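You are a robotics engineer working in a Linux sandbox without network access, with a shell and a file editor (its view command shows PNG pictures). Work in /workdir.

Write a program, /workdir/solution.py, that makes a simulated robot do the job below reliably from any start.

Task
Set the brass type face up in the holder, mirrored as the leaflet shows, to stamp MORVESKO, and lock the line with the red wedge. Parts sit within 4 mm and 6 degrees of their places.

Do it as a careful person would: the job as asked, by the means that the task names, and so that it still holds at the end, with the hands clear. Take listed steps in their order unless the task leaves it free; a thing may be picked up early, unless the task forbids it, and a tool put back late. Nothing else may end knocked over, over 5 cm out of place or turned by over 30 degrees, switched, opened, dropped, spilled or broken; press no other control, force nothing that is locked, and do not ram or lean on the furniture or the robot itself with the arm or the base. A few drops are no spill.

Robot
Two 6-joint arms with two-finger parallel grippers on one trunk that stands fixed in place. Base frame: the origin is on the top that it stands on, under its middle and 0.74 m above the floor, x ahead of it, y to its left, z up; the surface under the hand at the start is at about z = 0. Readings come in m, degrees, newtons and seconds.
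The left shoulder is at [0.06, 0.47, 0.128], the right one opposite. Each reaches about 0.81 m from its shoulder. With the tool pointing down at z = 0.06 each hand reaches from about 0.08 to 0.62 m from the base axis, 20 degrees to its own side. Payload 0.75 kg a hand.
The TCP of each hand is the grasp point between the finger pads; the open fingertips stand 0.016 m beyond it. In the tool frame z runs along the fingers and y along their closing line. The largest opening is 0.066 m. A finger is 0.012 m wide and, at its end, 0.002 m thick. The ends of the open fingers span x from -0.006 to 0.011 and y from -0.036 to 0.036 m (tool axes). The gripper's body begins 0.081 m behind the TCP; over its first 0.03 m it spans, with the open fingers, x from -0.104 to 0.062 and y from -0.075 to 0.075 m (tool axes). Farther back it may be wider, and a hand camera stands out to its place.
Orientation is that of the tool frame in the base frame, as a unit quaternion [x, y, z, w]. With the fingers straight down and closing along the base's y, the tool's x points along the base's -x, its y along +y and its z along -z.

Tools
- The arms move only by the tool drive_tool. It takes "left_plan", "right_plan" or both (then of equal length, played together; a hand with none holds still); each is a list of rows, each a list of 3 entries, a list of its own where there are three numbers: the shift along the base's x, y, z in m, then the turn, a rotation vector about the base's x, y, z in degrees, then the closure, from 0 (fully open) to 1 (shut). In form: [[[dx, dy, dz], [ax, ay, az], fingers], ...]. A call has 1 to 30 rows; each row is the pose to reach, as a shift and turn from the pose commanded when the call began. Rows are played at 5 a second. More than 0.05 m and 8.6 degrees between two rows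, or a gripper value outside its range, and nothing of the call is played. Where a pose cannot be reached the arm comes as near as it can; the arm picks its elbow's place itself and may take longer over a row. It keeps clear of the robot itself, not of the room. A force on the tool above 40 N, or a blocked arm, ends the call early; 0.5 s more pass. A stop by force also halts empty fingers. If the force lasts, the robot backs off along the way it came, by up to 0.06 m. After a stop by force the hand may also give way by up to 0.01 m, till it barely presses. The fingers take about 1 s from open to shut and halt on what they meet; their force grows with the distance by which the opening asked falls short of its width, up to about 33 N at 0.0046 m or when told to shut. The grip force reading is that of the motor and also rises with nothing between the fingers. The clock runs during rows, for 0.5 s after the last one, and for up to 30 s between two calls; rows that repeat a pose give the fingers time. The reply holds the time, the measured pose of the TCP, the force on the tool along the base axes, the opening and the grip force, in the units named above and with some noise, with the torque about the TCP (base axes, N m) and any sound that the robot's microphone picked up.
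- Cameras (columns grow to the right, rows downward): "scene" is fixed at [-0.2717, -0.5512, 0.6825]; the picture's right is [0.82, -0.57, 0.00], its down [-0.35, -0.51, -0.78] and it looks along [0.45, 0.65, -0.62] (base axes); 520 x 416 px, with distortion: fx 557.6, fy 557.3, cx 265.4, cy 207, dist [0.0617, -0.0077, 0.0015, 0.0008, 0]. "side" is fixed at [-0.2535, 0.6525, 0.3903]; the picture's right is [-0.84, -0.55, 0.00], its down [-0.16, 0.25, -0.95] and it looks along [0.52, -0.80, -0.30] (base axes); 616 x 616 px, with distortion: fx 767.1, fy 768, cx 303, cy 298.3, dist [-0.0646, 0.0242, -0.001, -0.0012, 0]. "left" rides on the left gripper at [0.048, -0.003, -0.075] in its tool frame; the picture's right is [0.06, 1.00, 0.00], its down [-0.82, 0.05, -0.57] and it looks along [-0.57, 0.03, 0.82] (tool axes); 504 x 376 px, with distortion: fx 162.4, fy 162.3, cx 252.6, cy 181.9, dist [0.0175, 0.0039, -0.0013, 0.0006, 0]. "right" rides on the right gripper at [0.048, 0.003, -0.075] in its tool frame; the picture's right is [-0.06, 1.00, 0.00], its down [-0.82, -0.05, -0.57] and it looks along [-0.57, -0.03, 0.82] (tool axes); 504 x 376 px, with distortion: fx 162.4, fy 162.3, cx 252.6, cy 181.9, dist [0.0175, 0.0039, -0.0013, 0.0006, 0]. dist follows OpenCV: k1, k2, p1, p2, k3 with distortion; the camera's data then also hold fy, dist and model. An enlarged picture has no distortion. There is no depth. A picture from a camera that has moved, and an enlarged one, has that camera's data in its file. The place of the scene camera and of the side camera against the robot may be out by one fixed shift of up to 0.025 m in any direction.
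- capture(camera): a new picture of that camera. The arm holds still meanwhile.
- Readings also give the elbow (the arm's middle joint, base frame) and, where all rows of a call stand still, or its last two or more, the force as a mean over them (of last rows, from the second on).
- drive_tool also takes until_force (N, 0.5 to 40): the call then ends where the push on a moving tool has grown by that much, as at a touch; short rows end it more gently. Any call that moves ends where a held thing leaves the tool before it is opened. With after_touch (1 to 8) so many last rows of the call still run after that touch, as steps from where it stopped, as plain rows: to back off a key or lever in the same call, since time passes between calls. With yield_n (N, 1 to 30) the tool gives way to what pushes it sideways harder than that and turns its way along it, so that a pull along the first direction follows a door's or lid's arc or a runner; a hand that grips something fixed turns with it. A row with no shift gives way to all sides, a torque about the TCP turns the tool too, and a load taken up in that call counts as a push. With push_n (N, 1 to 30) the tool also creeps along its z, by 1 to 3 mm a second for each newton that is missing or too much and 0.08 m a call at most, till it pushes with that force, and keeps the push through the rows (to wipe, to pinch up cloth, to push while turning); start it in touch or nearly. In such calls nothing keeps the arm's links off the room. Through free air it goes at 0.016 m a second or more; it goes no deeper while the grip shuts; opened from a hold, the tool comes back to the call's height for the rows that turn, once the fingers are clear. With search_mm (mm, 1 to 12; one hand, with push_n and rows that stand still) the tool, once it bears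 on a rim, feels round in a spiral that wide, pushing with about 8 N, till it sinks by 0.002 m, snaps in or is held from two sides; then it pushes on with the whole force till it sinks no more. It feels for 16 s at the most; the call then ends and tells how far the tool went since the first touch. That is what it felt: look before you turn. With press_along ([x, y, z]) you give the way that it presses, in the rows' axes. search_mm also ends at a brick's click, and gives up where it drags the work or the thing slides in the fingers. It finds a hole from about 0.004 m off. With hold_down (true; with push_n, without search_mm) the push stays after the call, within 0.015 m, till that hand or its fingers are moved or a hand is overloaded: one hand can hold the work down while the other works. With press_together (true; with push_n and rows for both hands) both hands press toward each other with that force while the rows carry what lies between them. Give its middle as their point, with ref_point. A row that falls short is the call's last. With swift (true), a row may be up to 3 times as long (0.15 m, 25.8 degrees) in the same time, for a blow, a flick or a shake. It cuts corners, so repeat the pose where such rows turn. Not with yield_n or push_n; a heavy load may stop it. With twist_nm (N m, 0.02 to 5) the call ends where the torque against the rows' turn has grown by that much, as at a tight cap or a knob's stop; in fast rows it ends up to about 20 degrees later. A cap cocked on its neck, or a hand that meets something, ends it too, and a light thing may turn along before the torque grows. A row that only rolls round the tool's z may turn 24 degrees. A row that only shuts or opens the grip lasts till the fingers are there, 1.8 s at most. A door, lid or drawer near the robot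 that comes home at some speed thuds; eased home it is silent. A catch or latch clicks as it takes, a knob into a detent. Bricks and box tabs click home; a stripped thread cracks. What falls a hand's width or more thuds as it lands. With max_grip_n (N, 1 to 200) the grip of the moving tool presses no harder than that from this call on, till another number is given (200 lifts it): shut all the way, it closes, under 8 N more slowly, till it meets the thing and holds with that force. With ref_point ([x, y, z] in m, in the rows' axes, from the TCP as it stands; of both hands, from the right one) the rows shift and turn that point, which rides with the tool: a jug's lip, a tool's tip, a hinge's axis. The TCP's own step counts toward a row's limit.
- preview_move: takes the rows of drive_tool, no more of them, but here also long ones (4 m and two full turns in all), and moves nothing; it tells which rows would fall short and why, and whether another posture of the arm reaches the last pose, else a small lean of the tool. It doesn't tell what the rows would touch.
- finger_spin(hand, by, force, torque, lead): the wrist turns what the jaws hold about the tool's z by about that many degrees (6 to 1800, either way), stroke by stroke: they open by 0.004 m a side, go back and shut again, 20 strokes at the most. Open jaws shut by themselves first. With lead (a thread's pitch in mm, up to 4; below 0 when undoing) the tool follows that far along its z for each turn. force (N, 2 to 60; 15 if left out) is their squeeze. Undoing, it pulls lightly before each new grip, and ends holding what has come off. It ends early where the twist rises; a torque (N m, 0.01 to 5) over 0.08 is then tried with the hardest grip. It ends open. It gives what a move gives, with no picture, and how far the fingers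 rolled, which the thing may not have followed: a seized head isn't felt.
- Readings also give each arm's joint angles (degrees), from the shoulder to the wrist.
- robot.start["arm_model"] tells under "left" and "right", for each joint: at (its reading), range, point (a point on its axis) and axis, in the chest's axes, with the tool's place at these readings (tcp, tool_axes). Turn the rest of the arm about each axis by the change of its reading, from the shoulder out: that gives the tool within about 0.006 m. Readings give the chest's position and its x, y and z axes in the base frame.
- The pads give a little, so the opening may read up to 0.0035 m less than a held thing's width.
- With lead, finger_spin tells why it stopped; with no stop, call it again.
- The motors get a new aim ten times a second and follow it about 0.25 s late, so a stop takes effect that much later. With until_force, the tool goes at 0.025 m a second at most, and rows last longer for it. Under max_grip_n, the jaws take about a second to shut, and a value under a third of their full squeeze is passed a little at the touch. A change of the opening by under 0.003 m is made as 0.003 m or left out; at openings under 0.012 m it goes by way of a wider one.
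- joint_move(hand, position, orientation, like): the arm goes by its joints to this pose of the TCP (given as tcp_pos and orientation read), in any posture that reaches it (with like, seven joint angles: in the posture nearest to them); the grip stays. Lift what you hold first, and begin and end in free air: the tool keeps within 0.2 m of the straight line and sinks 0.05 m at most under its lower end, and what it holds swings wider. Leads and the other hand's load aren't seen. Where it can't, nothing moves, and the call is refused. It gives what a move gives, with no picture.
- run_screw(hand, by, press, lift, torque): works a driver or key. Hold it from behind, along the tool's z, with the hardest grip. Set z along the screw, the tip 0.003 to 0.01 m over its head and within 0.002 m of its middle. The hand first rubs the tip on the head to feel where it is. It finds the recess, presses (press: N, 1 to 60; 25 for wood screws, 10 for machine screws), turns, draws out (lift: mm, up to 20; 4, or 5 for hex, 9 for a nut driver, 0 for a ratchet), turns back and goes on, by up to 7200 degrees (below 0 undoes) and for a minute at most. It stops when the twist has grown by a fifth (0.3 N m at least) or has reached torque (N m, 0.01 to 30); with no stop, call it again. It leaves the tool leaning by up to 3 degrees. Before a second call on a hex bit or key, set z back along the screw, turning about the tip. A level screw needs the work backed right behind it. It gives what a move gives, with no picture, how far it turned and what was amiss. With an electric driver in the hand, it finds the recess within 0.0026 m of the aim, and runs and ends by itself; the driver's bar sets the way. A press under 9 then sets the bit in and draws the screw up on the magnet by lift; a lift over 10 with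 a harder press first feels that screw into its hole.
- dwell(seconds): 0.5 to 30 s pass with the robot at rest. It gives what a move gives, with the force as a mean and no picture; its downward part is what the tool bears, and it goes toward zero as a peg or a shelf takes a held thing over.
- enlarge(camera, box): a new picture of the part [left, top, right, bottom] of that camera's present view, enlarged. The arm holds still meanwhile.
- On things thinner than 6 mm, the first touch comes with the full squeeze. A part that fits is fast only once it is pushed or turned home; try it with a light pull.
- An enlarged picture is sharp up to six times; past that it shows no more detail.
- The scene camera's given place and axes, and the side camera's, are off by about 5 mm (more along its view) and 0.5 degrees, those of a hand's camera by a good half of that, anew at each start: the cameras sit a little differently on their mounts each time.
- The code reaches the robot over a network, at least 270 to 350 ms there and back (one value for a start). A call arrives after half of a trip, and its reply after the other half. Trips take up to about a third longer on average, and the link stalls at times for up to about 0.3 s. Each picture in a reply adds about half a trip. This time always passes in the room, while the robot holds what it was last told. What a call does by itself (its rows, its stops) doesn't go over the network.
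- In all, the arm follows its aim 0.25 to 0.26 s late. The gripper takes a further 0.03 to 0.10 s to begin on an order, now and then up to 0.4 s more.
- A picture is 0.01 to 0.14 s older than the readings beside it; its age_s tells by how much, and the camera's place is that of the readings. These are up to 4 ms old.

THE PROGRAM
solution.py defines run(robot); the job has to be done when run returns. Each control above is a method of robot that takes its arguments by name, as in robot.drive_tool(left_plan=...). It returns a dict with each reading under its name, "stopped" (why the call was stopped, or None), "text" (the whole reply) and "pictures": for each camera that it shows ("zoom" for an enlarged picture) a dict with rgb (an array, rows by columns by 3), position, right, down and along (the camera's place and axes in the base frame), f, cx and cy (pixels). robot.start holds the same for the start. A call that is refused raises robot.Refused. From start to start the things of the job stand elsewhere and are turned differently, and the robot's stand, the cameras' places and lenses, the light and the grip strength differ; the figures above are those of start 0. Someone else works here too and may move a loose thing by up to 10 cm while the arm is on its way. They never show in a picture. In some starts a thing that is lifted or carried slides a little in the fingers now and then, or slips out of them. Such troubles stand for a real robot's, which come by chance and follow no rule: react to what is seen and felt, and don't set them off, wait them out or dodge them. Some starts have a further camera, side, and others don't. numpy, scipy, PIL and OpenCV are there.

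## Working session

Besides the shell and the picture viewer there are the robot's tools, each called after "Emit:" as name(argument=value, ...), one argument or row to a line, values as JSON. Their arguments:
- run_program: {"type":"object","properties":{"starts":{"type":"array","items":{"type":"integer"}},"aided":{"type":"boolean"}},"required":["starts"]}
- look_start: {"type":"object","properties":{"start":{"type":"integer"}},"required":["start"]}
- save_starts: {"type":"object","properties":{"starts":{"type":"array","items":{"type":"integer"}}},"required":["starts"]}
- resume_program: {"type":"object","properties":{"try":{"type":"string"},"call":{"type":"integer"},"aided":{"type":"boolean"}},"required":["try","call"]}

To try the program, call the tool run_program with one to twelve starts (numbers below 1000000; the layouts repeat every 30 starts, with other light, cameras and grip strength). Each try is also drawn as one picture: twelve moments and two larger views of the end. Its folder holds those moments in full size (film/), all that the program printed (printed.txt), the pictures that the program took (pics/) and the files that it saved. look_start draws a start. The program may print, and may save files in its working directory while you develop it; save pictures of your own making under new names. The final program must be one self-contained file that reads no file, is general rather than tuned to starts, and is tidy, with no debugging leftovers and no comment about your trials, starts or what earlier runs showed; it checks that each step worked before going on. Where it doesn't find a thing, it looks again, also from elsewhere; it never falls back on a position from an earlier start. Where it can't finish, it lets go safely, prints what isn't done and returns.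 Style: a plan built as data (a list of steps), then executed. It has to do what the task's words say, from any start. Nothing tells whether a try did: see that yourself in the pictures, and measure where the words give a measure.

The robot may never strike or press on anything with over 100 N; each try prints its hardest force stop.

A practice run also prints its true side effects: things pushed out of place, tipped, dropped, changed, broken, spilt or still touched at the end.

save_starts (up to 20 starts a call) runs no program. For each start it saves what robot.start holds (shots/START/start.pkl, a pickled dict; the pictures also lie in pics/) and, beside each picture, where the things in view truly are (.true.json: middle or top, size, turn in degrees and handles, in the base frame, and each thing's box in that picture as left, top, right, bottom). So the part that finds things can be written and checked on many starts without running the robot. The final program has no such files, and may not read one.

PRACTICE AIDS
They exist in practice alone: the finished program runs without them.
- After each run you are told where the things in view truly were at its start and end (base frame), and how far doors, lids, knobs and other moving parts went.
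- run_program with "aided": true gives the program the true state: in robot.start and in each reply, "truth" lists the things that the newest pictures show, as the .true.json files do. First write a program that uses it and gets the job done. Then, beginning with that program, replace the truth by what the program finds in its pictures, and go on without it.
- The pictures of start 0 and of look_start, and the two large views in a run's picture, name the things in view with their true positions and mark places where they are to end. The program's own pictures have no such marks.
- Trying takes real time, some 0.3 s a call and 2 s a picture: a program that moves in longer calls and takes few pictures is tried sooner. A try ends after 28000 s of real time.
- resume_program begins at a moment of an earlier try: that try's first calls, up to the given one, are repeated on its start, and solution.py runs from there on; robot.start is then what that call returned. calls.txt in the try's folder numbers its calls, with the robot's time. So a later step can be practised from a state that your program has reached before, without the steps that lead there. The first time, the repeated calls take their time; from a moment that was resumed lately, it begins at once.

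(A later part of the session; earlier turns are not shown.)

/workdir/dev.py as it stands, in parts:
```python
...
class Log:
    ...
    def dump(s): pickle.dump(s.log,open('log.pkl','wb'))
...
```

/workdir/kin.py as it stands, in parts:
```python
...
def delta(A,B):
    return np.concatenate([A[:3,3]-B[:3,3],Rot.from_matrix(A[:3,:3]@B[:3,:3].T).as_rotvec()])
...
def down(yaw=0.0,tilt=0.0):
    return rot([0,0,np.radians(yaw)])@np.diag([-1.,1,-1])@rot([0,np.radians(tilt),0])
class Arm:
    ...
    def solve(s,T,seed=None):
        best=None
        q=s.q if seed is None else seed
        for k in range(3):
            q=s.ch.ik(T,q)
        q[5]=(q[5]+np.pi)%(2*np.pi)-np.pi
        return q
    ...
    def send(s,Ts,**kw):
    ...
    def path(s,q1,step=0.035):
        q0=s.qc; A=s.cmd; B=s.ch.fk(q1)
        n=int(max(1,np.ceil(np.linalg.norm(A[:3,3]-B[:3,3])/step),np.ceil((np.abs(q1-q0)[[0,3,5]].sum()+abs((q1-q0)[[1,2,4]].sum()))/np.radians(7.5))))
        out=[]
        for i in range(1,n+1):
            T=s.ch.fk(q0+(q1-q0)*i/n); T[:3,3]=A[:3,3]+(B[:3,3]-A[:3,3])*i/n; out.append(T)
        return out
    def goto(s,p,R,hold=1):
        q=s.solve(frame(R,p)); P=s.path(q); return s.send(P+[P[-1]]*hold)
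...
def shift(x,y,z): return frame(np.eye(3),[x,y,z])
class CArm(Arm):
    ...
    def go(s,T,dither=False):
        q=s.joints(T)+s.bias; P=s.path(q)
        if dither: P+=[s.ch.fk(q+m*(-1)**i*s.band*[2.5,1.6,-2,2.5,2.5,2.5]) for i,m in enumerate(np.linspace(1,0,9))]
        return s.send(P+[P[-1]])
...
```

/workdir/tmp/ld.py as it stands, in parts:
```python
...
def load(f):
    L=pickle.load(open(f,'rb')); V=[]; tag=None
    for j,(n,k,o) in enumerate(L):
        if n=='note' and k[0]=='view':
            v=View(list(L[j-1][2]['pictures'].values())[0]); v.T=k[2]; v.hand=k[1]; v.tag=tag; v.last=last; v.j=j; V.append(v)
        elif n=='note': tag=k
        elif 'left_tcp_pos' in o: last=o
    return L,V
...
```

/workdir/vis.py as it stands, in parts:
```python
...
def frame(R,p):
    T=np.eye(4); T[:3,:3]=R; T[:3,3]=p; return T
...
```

```bash
cd /workdir && ls && cat dev.py vis.py
```

```text
__pycache__
dev.py
kin.py
pics
runs
shots
solution.py
start0
tmp
vis.py
"""Development helpers (not part of the final program)."""
import numpy as np, pickle, atexit, time
from scipy.spatial.transform import Rotation as Rot
class Log:
    def __init__(s, robot):
        s.r=robot; s.log=[('start',{},robot.start)]; s.start=robot.start; s.last=robot.start; s.Refused=robot.Refused
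    def __getattr__(s, name):
        f=getattr(s.r,name)
        def g(**kw):
            out=f(**kw); s.log.append((name,kw,out))
            if 'left_tcp_pos' in out: s.last=out
            return out
        return g
    def note(s,*a): s.log.append(('note',a,{}))
    def dump(s): pickle.dump(s.log,open('log.pkl','wb'))
def down(yaw=0.0, tilt=0.0):
    return Rot.from_euler('z',yaw,degrees=True)*Rot.from_quat([0,1,0,0])*Rot.from_euler('y',tilt,degrees=True)
def pose(r,h): return np.array(r[h+'_tcp_pos']), Rot.from_quat(r[h+'_orientation'])
def goto(rb,h,p,R,grip=0.0,hold=1,step=0.04,**kw):
    p0,R0=pose(rb.last,h)
    d=np.array(p)-p0; w=(R*R0.inv()).as_rotvec(degrees=True)
    n=int(max(1,np.ceil(np.linalg.norm(d)/step),np.ceil(np.linalg.norm(w)/8)))
    rows=[[list(d*i/n),list(w*i/n),grip] for i in range(1,n+1)]
    rows+= [rows[-1]]*hold
    return rb.drive_tool(**{h+'_plan':rows[:30]},**kw)
def rel(rb,h,d,w=(0,0,0),grip=0.0,n=1,hold=1,**kw):
    d=np.array(d,float); w=np.array(w,float)
    rows=[[list(d*i/n),list(w*i/n),grip] for i in range(1,n+1)]
    rows+= [rows[-1]]*hold
    return rb.drive_tool(**{h+'_plan':rows},**kw)
import numpy as np, cv2
from scipy.spatial.transform import Rotation as Rot
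from scipy import ndimage as ndi
MAT_Z=0.012
def rot(v): return Rot.from_rotvec(v).as_matrix()
def frame(R,p):
    T=np.eye(4); T[:3,:3]=R; T[:3,3]=p; return T
class View:
    def __init__(s,pic):
        s.rgb=np.asarray(pic['rgb']); s.h,s.w=s.rgb.shape[:2]
        s.f=np.array([pic['f'],pic.get('fy',pic['f'])]); s.c=np.array([pic['cx'],pic['cy']])
        s.dist=np.asarray(pic.get('dist',np.zeros(5)),float)
        s.read=frame(Rot.from_matrix(np.column_stack([pic['right'],pic['down'],pic['along']])).as_matrix(),pic['position'])
        s.T=s.read.copy()
    def _bend(s,u):
        k1,k2,p1,p2,k3=s.dist; x,y=u[...,0],u[...,1]; r=x*x+y*y; g=1+r*(k1+r*(k2+r*k3))
        return np.stack([x*g+2*p1*x*y+p2*(r+2*x*x),y*g+p1*(r+2*y*y)+2*p2*x*y],-1)
    def rays(s,px):
        d=(np.asarray(px,float)-s.c)/s.f; u=d.copy()
        if s.dist.any():
            for _ in range(8): u+=(d-s._bend(u))*0.9
        return np.concatenate([u,np.ones(u.shape[:-1]+(1,))],-1)
    def pix(s,pc):
        return s._bend(pc[...,:2]/np.maximum(pc[...,2:],1e-3))*s.f+s.c
    def project(s,P,T=None):
        T=s.T if T is None else T
        return s.pix((np.asarray(P)-T[:3,3])@T[:3,:3])
    def on_plane(s,px,z):
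        d=s.rays(px)@s.T[:3,:3].T
        return s.T[:3,3]+d*((z-s.T[2,3])/np.minimum(d[...,2:],-1e-3))
def green_mask(rgb):
    a=cv2.GaussianBlur(rgb.astype(np.float32),(0,0),1.0)+3
    r,g,b=a[...,0],a[...,1],a[...,2]
    return (g>1.13*r)&(g>1.02*b)&(g>22)&(b>0.6*g)
def sample(img,px):
    return ndi.map_coordinates(img,[px[...,1],px[...,0]],order=1,mode='nearest')
def ridges(v):
    mask=cv2.erode(green_mask(v.rgb).astype(np.uint8),np.ones((5,5),np.uint8),borderValue=0)>0
    I=np.log(v.rgb.astype(np.float32).mean(2)+8)
    sg=1.1 if v.f[0]<250 else 1.6
    G=lambda o:ndi.gaussian_filter(I,sg,order=o)
    S,Ix,Iy,Ixx,Iyy,Ixy=G(0),G((0,1)),G((1,0)),G((0,2)),G((2,0)),G((1,1))
    a=ndi.gaussian_filter(Ixx-Iyy,1.5); b=ndi.gaussian_filter(2*Ixy,1.5)
    th=0.5*np.arctan2(-b,-a); nx,ny=np.cos(th),np.sin(th)
    cur=Ixx*nx*nx+2*Ixy*nx*ny+Iyy*ny*ny
    t=-(Ix*nx+Iy*ny)/np.minimum(cur,-1e-9)
    st=np.hypot(a,b)*sg*sg
    ok=mask&(np.abs(t)<0.6)&(cur<0)&(st>0.0025)
    y,x=np.nonzero(ok); n=np.stack([nx[ok],ny[ok]],-1)
    cell=np.stack([x,y],-1); px=cell+t[ok,None]*n
    mid=sample(S,px); l,r=mid-sample(S,px+n*2.3*sg),mid-sample(S,px-n*2.3*sg)
    good=np.minimum(l,r)>0.25*np.maximum(l,r)
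    return cell[good],px[good],np.stack([-n[:,1],n[:,0]],-1)[good],st[ok][good]
def unit(a): return a/np.linalg.norm(a,axis=-1,keepdims=True)
def grid_pose(v,T0,phase=None,dbg=None):
    """Camera pose against the mat's ruling."""
    cell,px,tang,st=ridges(v)
    if len(px)<150: return None
    R=T0[:3,:3].copy()
    a=unit(v.rays(px)); nw=unit(np.cross(a,v.rays(px+tang)))@R.T; aw=a@R.T
    e=np.abs(nw[:,:2])/np.sqrt(np.maximum(1-aw[:,:2]**2,0.05))
    run=np.argmin(e,1); use=(e.min(1)<0.35)&(aw[:,2]<-0.4)
    segs=[]; keep=np.zeros(len(a),bool)
    for j in (0,1):
        idx=np.nonzero(use&(run==j))[0]
        img=np.zeros((v.h,v.w),np.uint8); img[cell[idx,1],cell[idx,0]]=1
        lab=cv2.connectedComponents(cv2.dilate(img,np.ones((2,2),np.uint8)))[1][cell[idx,1],cell[idx,0]]
        for q in np.nonzero(np.bincount(lab,minlength=1)>=7)[0]:
            m=idx[lab==q]; val,vec=np.linalg.eigh(a[m].T@a[m])
            if np.sqrt(max(val[0],0)/len(m))*v.f[0]<0.6:
                keep[m]=True; segs.append((vec[:,0],vec[:,1],j,min(len(m),50)**2*min(st[m].mean()/0.008,1.5)))
    if len(segs)<12: return None
    n,along,j,w0=(np.array(c) for c in zip(*segs)); i=np.arange(len(j))
    for sc in (0.15,0.1,0.06,0.04,0.025,0.015,0.012,0.012):
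        nw=n@R.T; lever=np.maximum(np.abs((along@R.T)[i,j]),0.3)
        r=nw[i,j]/lever; J=np.cross(nw,np.eye(3)[j])/lever[:,None]; w=w0/(1+(r/sc)**2)**2
        R=rot(-np.linalg.solve(J.T@(J*w[:,None])+np.eye(3),J.T@(w*r)))@R
    a,k,st=a[keep],1-run[keep],st[keep]; i=np.arange(len(k)); w0=np.minimum(st/0.01,1.5)
    if min((k==0).sum(),(k==1).sum())<40: return None
    d=a@R.T; u=(d[:,:2]/-d[:,2:])[i,k]
    hs=(T0[2,3]-MAT_Z)*np.exp(np.arange(-0.16,0.16,0.002))
    E=np.exp(2j*np.pi*hs[:,None]*u[None]/0.01)*(w0*d[:,2]**4)
    S=np.stack([E[:,k==j].sum(1) for j in (0,1)],1); best=np.argmax(np.abs(S).sum(1))
    p=np.append(-np.angle(S[best])/(2*np.pi)*0.01,MAT_Z+hs[best])
    for sc in (0.002,0.002,0.0015,0.001,0.0007,0.0005,0.0004,0.0003,0.0003):
        d=a@R.T; h=p[2]-MAT_Z; off=h*d/-d[:,2:]; c=(p+off)[i,k]
        g=np.eye(3)[k]; g[:,2]=off[i,k]/h
        dist=np.maximum(np.linalg.norm(off,axis=1)*np.linalg.norm(g,axis=1)/0.13,0.8)
        J=np.hstack([np.cross(off,g),g])/dist[:,None]; r=(c-np.round(c/0.01)*0.01)/dist
        w=w0/(1+(r/sc)**2)**2
        H=J.T@(J*w[:,None])+np.eye(6)*1e-7; x=-np.linalg.solve(H,J.T@(w*r))
        R=rot(x[:3])@R; p=p+x[3:]
    good=np.abs(r)<0.0005
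    share=float((w0*good).sum()/w0.sum())
    line=np.round(c/0.01).astype(int); contrast=[]
    for j in (0,1):
        m=[np.sum(st[s])/(np.sum(s)+10) for s in (good&(k==j)&(line%5==q) for q in range(5))]
        q=int(np.argmax(m)); p[j]-=q*0.01; contrast.append(m[q]/max(sorted(m)[-2],1e-6))
    if phase is not None:
        p[:2]+=phase
        p[:2]+=np.round((T0[:2,3]-p[:2])/0.05)*0.05
    cov=np.linalg.inv(H)*np.average(r**2,weights=w)
    return dict(T=frame(R,p),share=share,contrast=contrast,n=int(good.sum()),rms=float(np.sqrt(np.average(r**2,weights=w))),sd=np.sqrt(np.diag(cov)))
def outline(segs,step):
    """Points and directions along line segments."""
    P,D=[],[]
    for a,b in segs:
        a,b=np.asarray(a,float),np.asarray(b,float); n=max(1,int(np.linalg.norm(b-a)/step))
        P+=[a+(b-a)*(i+.5)/n for i in range(n)]; D+=[unit(b-a)]*n
    return np.array(P),np.array(D)
def normals(v,P,D,T=None):
    px=v.project(P,T); t=unit(v.project(P+D*1e-4,T)-px)
    return px,np.stack([t[:,1],-t[:,0]],1)
def edge_offsets(img,px,n,reach):
    """Offset along n of the steepest rise of img near each point, and that rise."""
    s=np.arange(-reach-1,reach+1.01,0.5)
    prof=sample(img,px[:,None]+n[:,None]*s[:,None]); g=prof[:,2:]-prof[:,:-2]; s=s[1:-1]
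    k=np.clip(np.argmax(g*np.exp(-0.5*(s/reach)**2),1),1,len(s)-2); i=np.arange(len(px))
    a,b,c=g[i,k-1],g[i,k],g[i,k+1]
    return s[k]+0.5*np.clip(0.5*(a-c)/np.minimum(a-2*b+c,-1e-9),-1,1),b
```

```bash
cd /workdir && cat kin.py && cat solution.py && cat tmp/ld.py tmp/t12.py
```

```text
import numpy as np
from scipy.spatial.transform import Rotation as Rot
from vis import rot, frame
J6=[0,1,3,4,5,6]
class Chain:
    def __init__(s,start,h):
        m=start['arm_model'][h]; A=np.array(start['chest axes']).T; c=np.array(start['chest position'])
        s.q0=np.radians(np.array(m['at'])[J6]); s.rng=np.radians(np.array(m['range'])[J6])
        s.pt=np.array(m['point'])[J6]@A.T+c; s.ax=np.array(m['axis'])[J6]@A.T; s.ax/=np.linalg.norm(s.ax,axis=1,keepdims=True)
        s.T0=frame(Rot.from_matrix(A@np.array(m['tool_axes']).T).as_matrix(),A@np.array(m['tcp'])+c)
    def fk(s,q,full=False):
        T=np.eye(4); P=[];A=[]
        for p,a,d in zip(s.pt,s.ax,q-s.q0):
            P.append(T[:3,:3]@p+T[:3,3]); A.append(T[:3,:3]@a)
            R=rot(a*d); T=T@frame(R,p-R@p)
        T=T@s.T0
        if not full: return T
        P,A=np.array(P),np.array(A)
        return T,np.vstack([np.cross(A,T[:3,3]-P).T,A.T]),P
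    def ik(s,T,q):
        q=np.array(q,float)
        for _ in range(40):
            F,J,_p=s.fk(q,True); e=delta(T,F)
            if np.abs(e).max()<1e-7: break
            W=np.array([1,1,1,.2,.2,.2]); Jw=J*W[:,None]
            d=np.linalg.solve(Jw.T@Jw+1e-7*np.eye(6),Jw.T@(e*W)); q+=d*min(1,0.4/np.abs(d).max())
        return q
def delta(A,B):
    return np.concatenate([A[:3,3]-B[:3,3],Rot.from_matrix(A[:3,:3]@B[:3,:3].T).as_rotvec()])
def rpose(r,h): return frame(Rot.from_quat(r[h+'_orientation']).as_matrix(),r[h+'_tcp_pos'])
def rq(r,h): return np.radians(np.array(r[h+'_joint angles'])[J6])
def down(yaw=0.0,tilt=0.0):
    return rot([0,0,np.radians(yaw)])@np.diag([-1.,1,-1])@rot([0,np.radians(tilt),0])
class Arm:
    def __init__(s,rb,h):
        s.rb=rb; s.h=h; s.ch=Chain(rb.start,h); s.cmd=rpose(rb.start,h); s.grip=0.0; s.qc=s.ch.q0.copy()
    @property
    def T(s): return rpose(s.rb.last,s.h)
    @property
    def q(s): return s.ch.ik(s.T,rq(s.rb.last,s.h))
    def solve(s,T,seed=None):
        best=None
        q=s.q if seed is None else seed
        for k in range(3):
            q=s.ch.ik(T,q)
        q[5]=(q[5]+np.pi)%(2*np.pi)-np.pi
        return q
    def rows(s,Ts):
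        out=[]
        for T in Ts:
            d=delta(T,s.cmd); out.append([d[:3].tolist(),np.degrees(d[3:]).tolist(),s.grip])
        return out
    def send(s,Ts,**kw):
        while len(Ts):
            n=1
            while n<min(30,len(Ts)) and np.linalg.norm(delta(Ts[n],s.cmd)[3:])<2.9: n+=1
            r=s.rb.drive_tool(**{s.h+'_plan':s.rows(Ts[:n])},**kw); s.cmd=Ts[n-1]; Ts=Ts[n:]
            if r['stopped'] or 'out of reach' in r['text']:
                print('!!',r['stopped'],[l for l in r['text'].split('\n') if 'reach' in l]); s.cmd=s.T; break
        s.qc=s.ch.ik(s.cmd,s.q)
        return r
    def path(s,q1,step=0.035):
        q0=s.qc; A=s.cmd; B=s.ch.fk(q1)
        n=int(max(1,np.ceil(np.linalg.norm(A[:3,3]-B[:3,3])/step),np.ceil((np.abs(q1-q0)[[0,3,5]].sum()+abs((q1-q0)[[1,2,4]].sum()))/np.radians(7.5))))
        out=[]
        for i in range(1,n+1):
            T=s.ch.fk(q0+(q1-q0)*i/n); T[:3,3]=A[:3,3]+(B[:3,3]-A[:3,3])*i/n; out.append(T)
        return out
    def goto(s,p,R,hold=1):
        q=s.solve(frame(R,p)); P=s.path(q); return s.send(P+[P[-1]]*hold)
from scipy.optimize import least_squares
from vis import View, grid_pose
inv=np.linalg.inv
def shift(x,y,z): return frame(np.eye(3),[x,y,z])
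class CArm(Arm):
    def __init__(s,rb,h):
        super().__init__(rb,h)
        s.Xn=inv(s.ch.T0)@View(rb.start['pictures'][h]).read; s.X=s.Xn.copy()
        s.par=np.zeros(15); s.obs=[]
        s.bias=np.radians([0.38,-0.3,-0.7,-0.9,-0.1,0.55])
        s.band=np.radians([0.15,0.9,0.55,0.2,0.33,0.12])
    def cam(s,q,p=None):
        p=s.par if p is None else p
        return shift(*p[6:9])@s.ch.fk(q+p[:6])@s.X@frame(rot(p[12:]),p[9:12])
    def tool(s,q=None): return s.cam(s.q if q is None else q)@inv(s.X)
    def joints(s,T,seed=None):
        p=s.par
        return s.solve(shift(*-p[6:9])@T@s.X@inv(frame(rot(p[12:]),p[9:12]))@inv(s.X),seed)-p[:6]
    def learn(s,q,T):
        s.obs.append((q,T)); pri=1/np.array([.05]*6+[.006]*3+[.003]*3+[.005]*3); W=1/np.array([.0004]*3+[.002]*3)
        def res(p):
            e=[delta(s.cam(q,p),T)*W for q,T in s.obs]; e[-1]=e[-1]*4
            return np.concatenate(e+[p*pri])
        s.par=least_squares(res,s.par,max_nfev=4,x_scale=1/pri).x
    def look(s,box=None):
        if box is None: v=View(s.rb.capture(camera=s.h)['pictures'][s.h])
        else: v=View(s.rb.enlarge(camera=s.h,box=[int(b) for b in box])['pictures']['zoom'])
        q=s.ch.ik(v.read@inv(s.Xn),s.q); v.T=s.cam(q)
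        if box is None:
            g=grid_pose(v,v.T,np.array([0.046,0.012]))
            if g and g['share']>0.8:
                e=delta(g['T'],v.T); print(s.h,'surprise',np.round(e[:3]*1000,2),np.round(np.degrees(e[3:]),2))
                v.T=g['T']; s.learn(q,v.T)
        s.rb.note('view',s.h,v.T.copy(),q); return v
    def go(s,T,dither=False):
        q=s.joints(T)+s.bias; P=s.path(q)
        if dither: P+=[s.ch.fk(q+m*(-1)**i*s.band*[2.5,1.6,-2,2.5,2.5,2.5]) for i,m in enumerate(np.linspace(1,0,9))]
        return s.send(P+[P[-1]])
    def zoom(s,v,P,half):
        c=v.project(np.array(P)); return s.look([c[0]-half*1.34,c[1]-half,c[0]+half*1.34,c[1]+half])
import sys; sys.path.insert(0,'/workdir')
from dev import Log
from kin import *
def run(robot):
    rb=Log(robot)
    things=robot.start['truth']; tr={t['name']:t for t in things}
    bx,by,_=tr['foil type board']['centre']
    try:
        A={h:CArm(rb,h) for h in ('left','right')}
        for h,sg in (('left',1),('right',-1)):
            A[h].goto([0.25,sg*0.36,0.22],down(0))
        for h,sg in (('left',1),('right',-1)):
            a=A[h]; a.grip=0
            a.go(frame(down(0),[bx,by+sg*0.2,0.09])); a.look(); rb.note('fing',h,0); a.look([168,100,336,226])
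            for t in things:
                if t['name'] not in('brass type','spare type','locking wedge') or t['centre'][1]*sg<0: continue
                c=np.array(t['centre'])
                yaws=[0] if t['name']!='locking wedge' else [0,-60,70]
                for yaw in yaws:
                    yy=yaw if c[0]<bx+0.04 else sg*100
                    R=down(yy)
                    off=0.04 if t['name']!='locking wedge' else -0.03
                    a.go(frame(R,np.array([c[0],c[1],0.075])-R[:,0]*off)); rb.note('thing',t)
                    v=a.look(); a.zoom(v,c+[0,0,0.005],34)
            a.go(frame(down(0),[bx,by+sg*0.2,0.09]))
            for y,x,yaw in ((sg*0.06,-0.052,-sg*90),(-sg*0.03,-0.052,-sg*90),(sg*0.05,-0.02,0),(sg*0.0,-0.052,sg*90)):
                a.go(frame(down(yaw),[bx+x,by+y,0.075])); rb.note('holder',h)
                v=a.look(); a.look([126,0,378,188])
                for yy in (-0.075,0.075):
                    c=v.project(np.array([bx-0.052,by+yy,0.036]))
                    if 50<c[0]<450 and 20<c[1]<250: a.zoom(v,[bx-0.052,by+yy,0.036],36)
            a.go(frame(down(0),[bx,by+sg*0.12,0.08]))
            spot=[bx+0.02,by+sg*0.06]
            a.grip=0.55
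            a.go(frame(down(sg*-60),spot+[0.05])); a.look()
            for z in (0.036,0.031,0.027,0.022,0.016,0.01):
                r=a.go(frame(down(sg*-60),spot+[z])); rb.note('touch',h,z); a.look(); print('touch',z,np.round(a.tool()[:3,3],4),r[h+'_force'])
            a.go(frame(down(sg*-60),spot+[0.08]))
            a.go(frame(down(0),[0.25,sg*0.36,0.22]))
        r=rb.preview_move(right_plan=[[[-0.1,0.3,-0.1],[0,0,0],0],[[-0.2,0.33,-0.1],[0,0,0],0],[[0.3,0.33,-0.1],[0,0,0],0]]); print(r)
        r=rb.preview_move(right_plan=[[[0,0.1,0],[0,0,0],0]]); print(r)
    finally:
        rb.dump()
import sys; sys.path.insert(0,'/workdir')
from vis import *
import pickle
np.set_printoptions(precision=2,suppress=True,linewidth=200)
def load(f):
    L=pickle.load(open(f,'rb')); V=[]; tag=None
    for j,(n,k,o) in enumerate(L):
        if n=='note' and k[0]=='view':
            v=View(list(L[j-1][2]['pictures'].values())[0]); v.T=k[2]; v.hand=k[1]; v.tag=tag; v.last=last; v.j=j; V.append(v)
        elif n=='note': tag=k
        elif 'left_tcp_pos' in o: last=o
    return L,V
def rect(v,c,yaw,half,res,z=None):
    n=int(2*half/res); g=(np.arange(n)-(n-1)/2)*res; X,Y=np.meshgrid(g,-g)
    R=rot([0,0,np.radians(yaw)]); P=np.stack([X,Y,0*X],-1)@R.T+c
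    px=v.project(P).astype(np.float32)
    return cv2.remap(v.rgb,px[...,0],px[...,1],cv2.INTER_CUBIC)
def tile(ims,n):
    ims=list(ims)
    while len(ims)%n: ims.append(ims[0]*0)
    return np.vstack([np.hstack(ims[i:i+n]) for i in range(0,len(ims),n)])[...,::-1]
from ld import *
from kin import *
data=[]
for f in ('005_start2','005_start3','005_start5','005_start14','006_start4'):
    L=pickle.load(open(f'runs/{f}/log.pkl','rb'))
    for j,(n,k,o) in enumerate(L):
        if 'left_tcp_pos' in o: last=o
        if n=='note' and k[0]=='fing' and k[2]<0.9:
            h=k[1]; v=View(L[j+1][2]['pictures']['zoom']); ch=Chain(L[0][2],h); X=shift(-0.003,0,-0.016)@inv(ch.T0)@View(L[0][2]['pictures'][h]).read
            I=cv2.GaussianBlur(v.rgb[...,1].astype(np.float32),(0,0),1.0); mat=np.median(I[green_mask(v.rgb)]); I=np.minimum(I/mat,0.8)
            data.append(dict(key=(f,h),v=v,X=X,w=last[h+'_gripper_width'],I=I))
keys=sorted({d['key'] for d in data})
def model(sh,w):
    half,dz,bx,by,ox,oy,fl=sh*1e-3; P=[];D=[]
    for sg in(-1,1):
        A=np.array([half,sg*w/2,dz]);B=np.array([-half,sg*w/2,-dz]); C=B+[bx,sg*by,-0.016]; A2=A+[0,sg*fl,0]; O=A2+[ox,sg*oy,-0.016]
        for a,b,n in ((O,A2,16),(A,B,10),(B,C,14)):
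            if sg<0: a,b=b,a
            for u in np.linspace(.12,.88,n): P.append(a+(b-a)*u); D.append(unit(a-b))
    return np.array(P),np.array(D)
sh=np.array([5.1,0,-3.4,0,3.4,10,1.0]); t={k:np.zeros(3) for k in keys}
for k in keys:
    d=[d for d in data if d['key']==k][0]; P,D=model(sh,d['w']); px,n=normals(d['v'],P,D,d['X'])
    g=np.arange(-7,7.1,1)*1e-3; G=np.stack(np.meshgrid(g,g,g),-1).reshape(-1,3)
    px=d['v'].project(P[None]-G[:,None],d['X']); sc=(sample(d['I'],px+4*n)-sample(d['I'],px-4*n)).mean(1); t[k]=G[np.argmax(sc)]; print(k,t[k]*1000,sc.max())
for reach in (12,8,5,3,2):
    obs=[]
    for d in data:
        P,D=model(sh,d['w']); px,n=normals(d['v'],P-t[d['key']],D,d['X']); o,s=edge_offsets(d['I'],px,n,reach)
        ok=(s>0.04)&(px[:,0]>5)&(px[:,0]<498); obs.append((px+n*o[:,None],n,ok))
    def res(x):
        out=[]
        for d,(q,n,ok) in zip(data,obs):
            i=keys.index(d['key']); P,_=model(x[:7],d['w']); out.append(((d['v'].project(P-x[7+3*i:10+3*i]*1e-3,d['X'])-q)*n).sum(1)[ok])
        return np.concatenate(out+[(x[:7]-sh)*0.01])
    f=least_squares(res,np.concatenate([sh]+[t[k]*1e3 for k in keys]),loss='cauchy',f_scale=0.5); sh=f.x[:7]
    for i,k in enumerate(keys): t[k]=f.x[7+3*i:10+3*i]*1e-3
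    print(sh,np.median(np.abs(f.fun)),len(f.fun))
for k in keys: print(k,t[k]*1000)
print(np.mean(list(t.values()),0)*1000)
```

View /workdir/start0/pics/000_side.png

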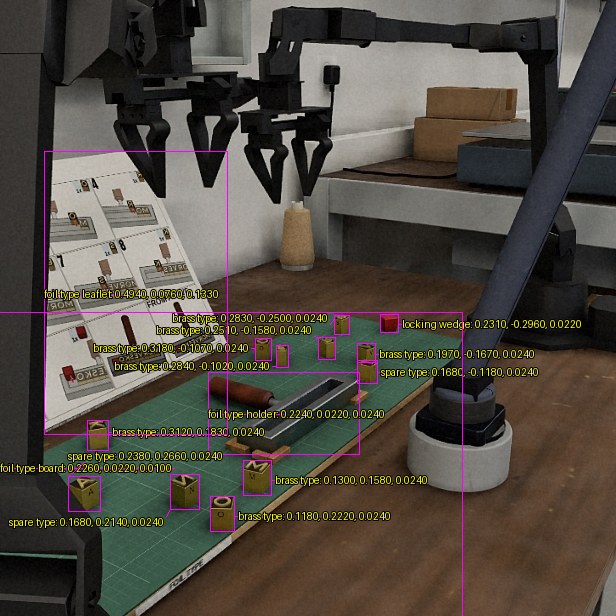

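View /workdir/start0/pics/000_right.png

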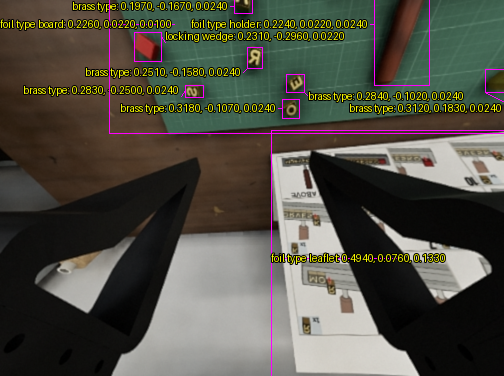

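```bash
cd /workdir && ls tmp runs runs/006_start4 runs/006_start4/pics | head -150; python -c "
import pickle,json
s=pickle.load(open('shots/0/start.pkl','rb')); print(s.keys())
for t in json.load(open('shots/0/pics/000_scene.true.json')) if 0 else []: print(t)
"; ls shots/0 shots/0/pics
```

```text
runs:
003_start0
004_start0
005_start14
005_start2
005_start3
005_start5
006_start4

runs/006_start4:
calls.txt
film
film.png
log.pkl
pics
printed.txt
solution.py

runs/006_start4/pics:
000_left.json
000_left.png
000_right.json
000_right.png
000_scene.json
000_scene.png
000_side.json
000_side.png
005_left.json
005_left.png
006_zoom.json
006_zoom.png
008_left.json
008_left.png
009_zoom.json
009_zoom.png
012_left.json
012_left.png
013_zoom.json
013_zoom.png
015_left.json
015_left.png
016_zoom.json
016_zoom.png
019_left.json
019_left.png
020_zoom.json
020_zoom.png
023_left.json
023_left.png
024_zoom.json
024_zoom.png
026_left.json
026_left.png
027_zoom.json
027_zoom.png
031_left.json
031_left.png
032_zoom.json
032_zoom.png
033_zoom.json
033_zoom.png
035_zoom.json
035_zoom.png
037_left.json
037_left.png
038_zoom.json
038_zoom.png
039_zoom.json
039_zoom.png
042_left.json
042_left.png
043_zoom.json
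043_zoom.png
044_zoom.json
044_zoom.png
047_left.json
047_left.png
048_zoom.json
048_zoom.png
049_zoom.json
049_zoom.png
053_left.json
053_left.png
055_left.json
055_left.png
058_left.json
058_left.png
060_left.json
060_left.png
063_left.json
063_left.png
065_left.json
065_left.png
067_left.json
067_left.png
073_right.json
073_right.png
074_zoom.json
074_zoom.png
076_right.json
076_right.png
077_zoom.json
077_zoom.png
080_right.json
080_right.png
081_zoom.json
081_zoom.png
083_right.json
083_right.png
084_zoom.json
084_zoom.png
087_right.json
087_right.png
088_zoom.json
088_zoom.png
091_right.json
091_right.png
092_zoom.json
092_zoom.png
095_right.json
095_right.png
096_zoom.json
096_zoom.png
099_right.json
099_right.png
100_zoom.json
100_zoom.png
102_right.json
102_right.png
103_zoom.json
103_zoom.png
107_right.json
107_right.png
108_zoom.json
108_zoom.png
110_zoom.json
110_zoom.png
111_zoom.json
111_zoom.png
113_right.json
113_right.png
114_zoom.json
114_zoom.png
115_zoom.json
115_zoom.png
118_right.json
118_right.png
119_zoom.json
119_zoom.png
120_zoom.json
dict_keys(['stopped', 'text', 't', 'left_tcp_pos', 'left_orientation', 'left_force', 'left_ft_torque', 'left_gripper_width', 'left_gripper_force', 'left_joint angles', 'left_elbow', 'right_tcp_pos', 'right_orientation', 'right_force', 'right_ft_torque', 'right_gripper_width', 'right_gripper_force', 'right_joint angles', 'right_elbow', 'chest position', 'chest axes', 'pictures', 'arm_model'])
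shots/0:
pics
start.pkl

shots/0/pics:
000_left.json
000_left.png
000_left.true.json
000_right.json
000_right.png
000_right.true.json
000_scene.json
000_scene.png
000_scene.true.json
000_side.json
000_side.png
000_side.true.json
```

```bash
cd /workdir && cat > solution.py <<'EOF'
import sys; sys.path.insert(0,'/workdir')
from dev import Log
from kin import *
np.set_printoptions(precision=2,suppress=True,linewidth=200)
def run(robot):
    rb=Log(robot)
    try:
        A={h:CArm(rb,h) for h in ('left','right')}
        for h,sg in (('left',1),('right',-1)):
            A[h].goto([0.25,sg*0.36,0.22],down(0))
        for h,sg in (('left',1),('right',-1)):
            a=A[h]
            lag=np.array([a.bias-a.band,a.bias+a.band])
            def step(T,hold=1,tag=''):
                q0=a.q; qt=a.solve(T); e=qt-q0
                thr=np.radians([.015,.03,.03,.08,.05,.1])
                off=np.where(e>thr,lag[1],np.where(e<-thr,lag[0],lag.mean(0)))
                P=a.path(qt+off); a.send(P+[P[-1]]*hold)
                q1=a.q; m=q1-q0
                for j in range(6):
                    if abs(e[j])>thr[j] and m[j]*e[j]>=-1e-9:
                        lag[int(e[j]>0),j]=a.qc[j]-q1[j]
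                d=delta(a.T,T)
                print(tag,'err',d[:3]*1e3,np.degrees(d[3:]),'e',np.degrees(e),'left',np.degrees(qt-q1))
            for p,yaw in (([0.22,sg*0.0,0.07],-sg*90),([0.3,sg*0.25,0.07],30),([0.17,-sg*0.05,0.07],-sg*90)):
                T=frame(down(yaw),p)
                step(shift(0,0,0.04)@T,tag='far')
                for i in range(5): step(T,tag=str(i))
                for s in (1,3):
                    rb.dwell(seconds=s); d=delta(a.T,T); print('dwell',d[:3]*1e3)
                step(T,tag='re')
                step(shift(0,0,-0.012)@T,tag='down')
                step(shift(0,0,-0.012)@T,tag='down')
                step(shift(0,-0.004,-0.012)@T,tag='slide')
                print(np.degrees(lag))
            a.go(frame(down(0),[0.25,sg*0.36,0.22]))
    finally:
        rb.dump()
EOF
```

```text
(no output)
```

Emit:
run_program(
  starts=[4],
  aided=true,
)

```text
start 4: the program ran to its end; ended at 136 s after 76 calls; force stops 0; side effects: none; picture: runs/007_start4/film.png
truly, at the start (base frame, m): brass type middle [0.211, 0.257, 0.024], turned -175.0 degrees; brass type middle [0.356, 0.232, 0.024], turned 177.0 degrees; brass type middle [0.366, 0.113, 0.024], turned 130.0 degrees; brass type middle [0.246, -0.227, 0.024], turned -109.0 degrees; brass type middle [0.377, -0.054, 0.024], turned 131.0 degrees; brass type middle [0.353, -0.331, 0.024], turned 158.0 degrees; brass type middle [0.383, 0.021, 0.024], turned -79.0 degrees; brass type middle [0.279, -0.149, 0.024], turned -112.0 degrees; locking wedge middle [0.248, -0.287, 0.022], turned -151.0 degrees; spare type middle [0.218, -0.168, 0.024], turned -90.0 degrees; foil type holder middle [0.274, -0.028, 0.024], turned -90.0 degrees; spare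 type middle [0.288, 0.216, 0.024], turned -90.0 degrees; foil type board middle [0.276, -0.028, 0.01], turned -90.0 degrees; foil type leaflet middle [0.538, -0.13, 0.133], turned -88.0 degrees; spare type middle [0.218, 0.164, 0.024], turned -90.0 degrees
truly, at the end (base frame, m): brass type middle [0.211, 0.257, 0.024], turned -175.0 degrees; brass type middle [0.356, 0.232, 0.024], turned 177.0 degrees; brass type middle [0.366, 0.113, 0.024], turned 130.0 degrees; brass type middle [0.246, -0.227, 0.024], turned -109.0 degrees; brass type middle [0.377, -0.054, 0.024], turned 131.0 degrees; brass type middle [0.353, -0.331, 0.024], turned 158.0 degrees; brass type middle [0.383, 0.021, 0.024], turned -79.0 degrees; brass type middle [0.279, -0.149, 0.024], turned -112.0 degrees; locking wedge middle [0.248, -0.287, 0.022], turned -151.0 degrees; spare type middle [0.288, 0.216, 0.024], turned -90.0 degrees; spare type middle [0.218, -0.168, 0.024], turned -90.0 degrees; spare type middle [0.218, 0.164, 0.024], turned -90.0 degrees; foil type holder middle [0.274, -0.028, 0.024], turned -90.0 degrees; foil type leaflet middle [0.538, -0.13, 0.133], turned -88.0 degrees; foil type board middle [0.276, -0.028, 0.01], turned -90.0 degrees; beeswax tin middle [0.606, 0.532, 0.025], turned -75.0 degrees
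.28  5.41 -4.16 -0.1  -2.02 -3.33] left [ 1.28  5.41 -4.29 -0.1  -1.88 -3.33]
!! None ["right hand out of reach, approached as far as the arm can: row 1 (row 1: the arm would meet the robot's body; short by 0.018 m and 2.0 degrees)"]
1 err [  6.5 -22.8  27.2] [-0.73  0.24 -4.62] e [ 1.28  5.41 -4.29 -0.1  -1.88 -3.33] left [ 1.28  5.36 -4.2  -0.1  -1.92 -3.32]
!! None ["right hand out of reach, approached as far as the arm can: row 1 (row 1: the arm would meet the robot's body; short by 0.018 m and 2.0 degrees)"]
2 err [  6.5 -22.7  27.2] [-0.73  0.24 -4.62] e [ 1.28  5.36 -4.2  -0.1  -1.92 -3.32] left [ 1.28  5.34 -4.16 -0.1  -1.94 -3.32]
!! None ["right hand out of reach, approached as far as the arm can: row 1 (row 1: the arm would meet the robot's body; short by 0.019 m and 2.0 degrees)"]
3 err [  6.5 -22.6  27.1] [-0.73  0.24 -4.62] e [ 1.28  5.34 -4.16 -0.1  -1.94 -3.32] left [ 1.28  5.31 -4.14 -0.1  -1.94 -3.33]
!! None ["right hand out of reach, approached as far as the arm can: row 1 (row 1: the arm would meet the robot's body; short by 0.018 m and 2.0 degrees)"]
4 err [  6.5 -22.5  27.1] [-0.73  0.24 -4.62] e [ 1.28  5.31 -4.14 -0.1  -1.94 -3.33] left [ 1.28  5.29 -4.1  -0.1  -1.95 -3.33]
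dwell [  6.5 -22.4  26.9]
dwell [  6.6 -22.2  26.8]
!! None ["right hand out of reach, approached as far as the arm can: row 1 (row 1: the arm would meet the robot's body; short by 0.018 m and 2.0 degrees)"]
re err [  6.6 -22.2  26.7] [-0.73  0.24 -4.62] e [ 1.28  5.2  -4.01 -0.1  -1.96 -3.33] left [ 1.28  5.2  -4.02 -0.1  -1.94 -3.33]
!! None ["right hand out of reach, approached as far as the arm can: row 1 (row 1: the arm would meet the robot's body; short by 0.023 m and 2.0 degrees)"]
down err [  6.6 -22.1  38.6] [-0.73  0.24 -4.62] e [ 1.28  5.76 -2.7  -0.1  -3.82 -3.33] left [ 1.28  5.74 -2.68 -0.1  -3.82 -3.33]
!! None ["right hand out of reach, approached as far as the arm can: row 1 (row 1: the arm would meet the robot's body; short by 0.023 m and 2.0 degrees)"]
down err [  6.6 -22.1  38.6] [-0.73  0.24 -4.62] e [ 1.28  5.74 -2.68 -0.1  -3.82 -3.33] left [ 1.28  5.74 -2.68 -0.1  -3.82 -3.33]
!! None ["right hand out of reach, approached as far as the arm can: row 1 (row 1: the arm would meet the robot's body; short by 0.022 m and 2.0 degrees)"]
slide err [  6.6 -18.   38.5] [-0.73  0.24 -4.62] e [ 1.19  4.82 -1.03 -0.1  -4.56 -3.42] left [ 1.18  4.8  -1.   -0.1  -4.56 -3.42]
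[[ 0.42 -0.27  0.    0.    0.    0.  ]
 [ 0.    0.    0.07 -0.92  0.    1.4 ]]
```

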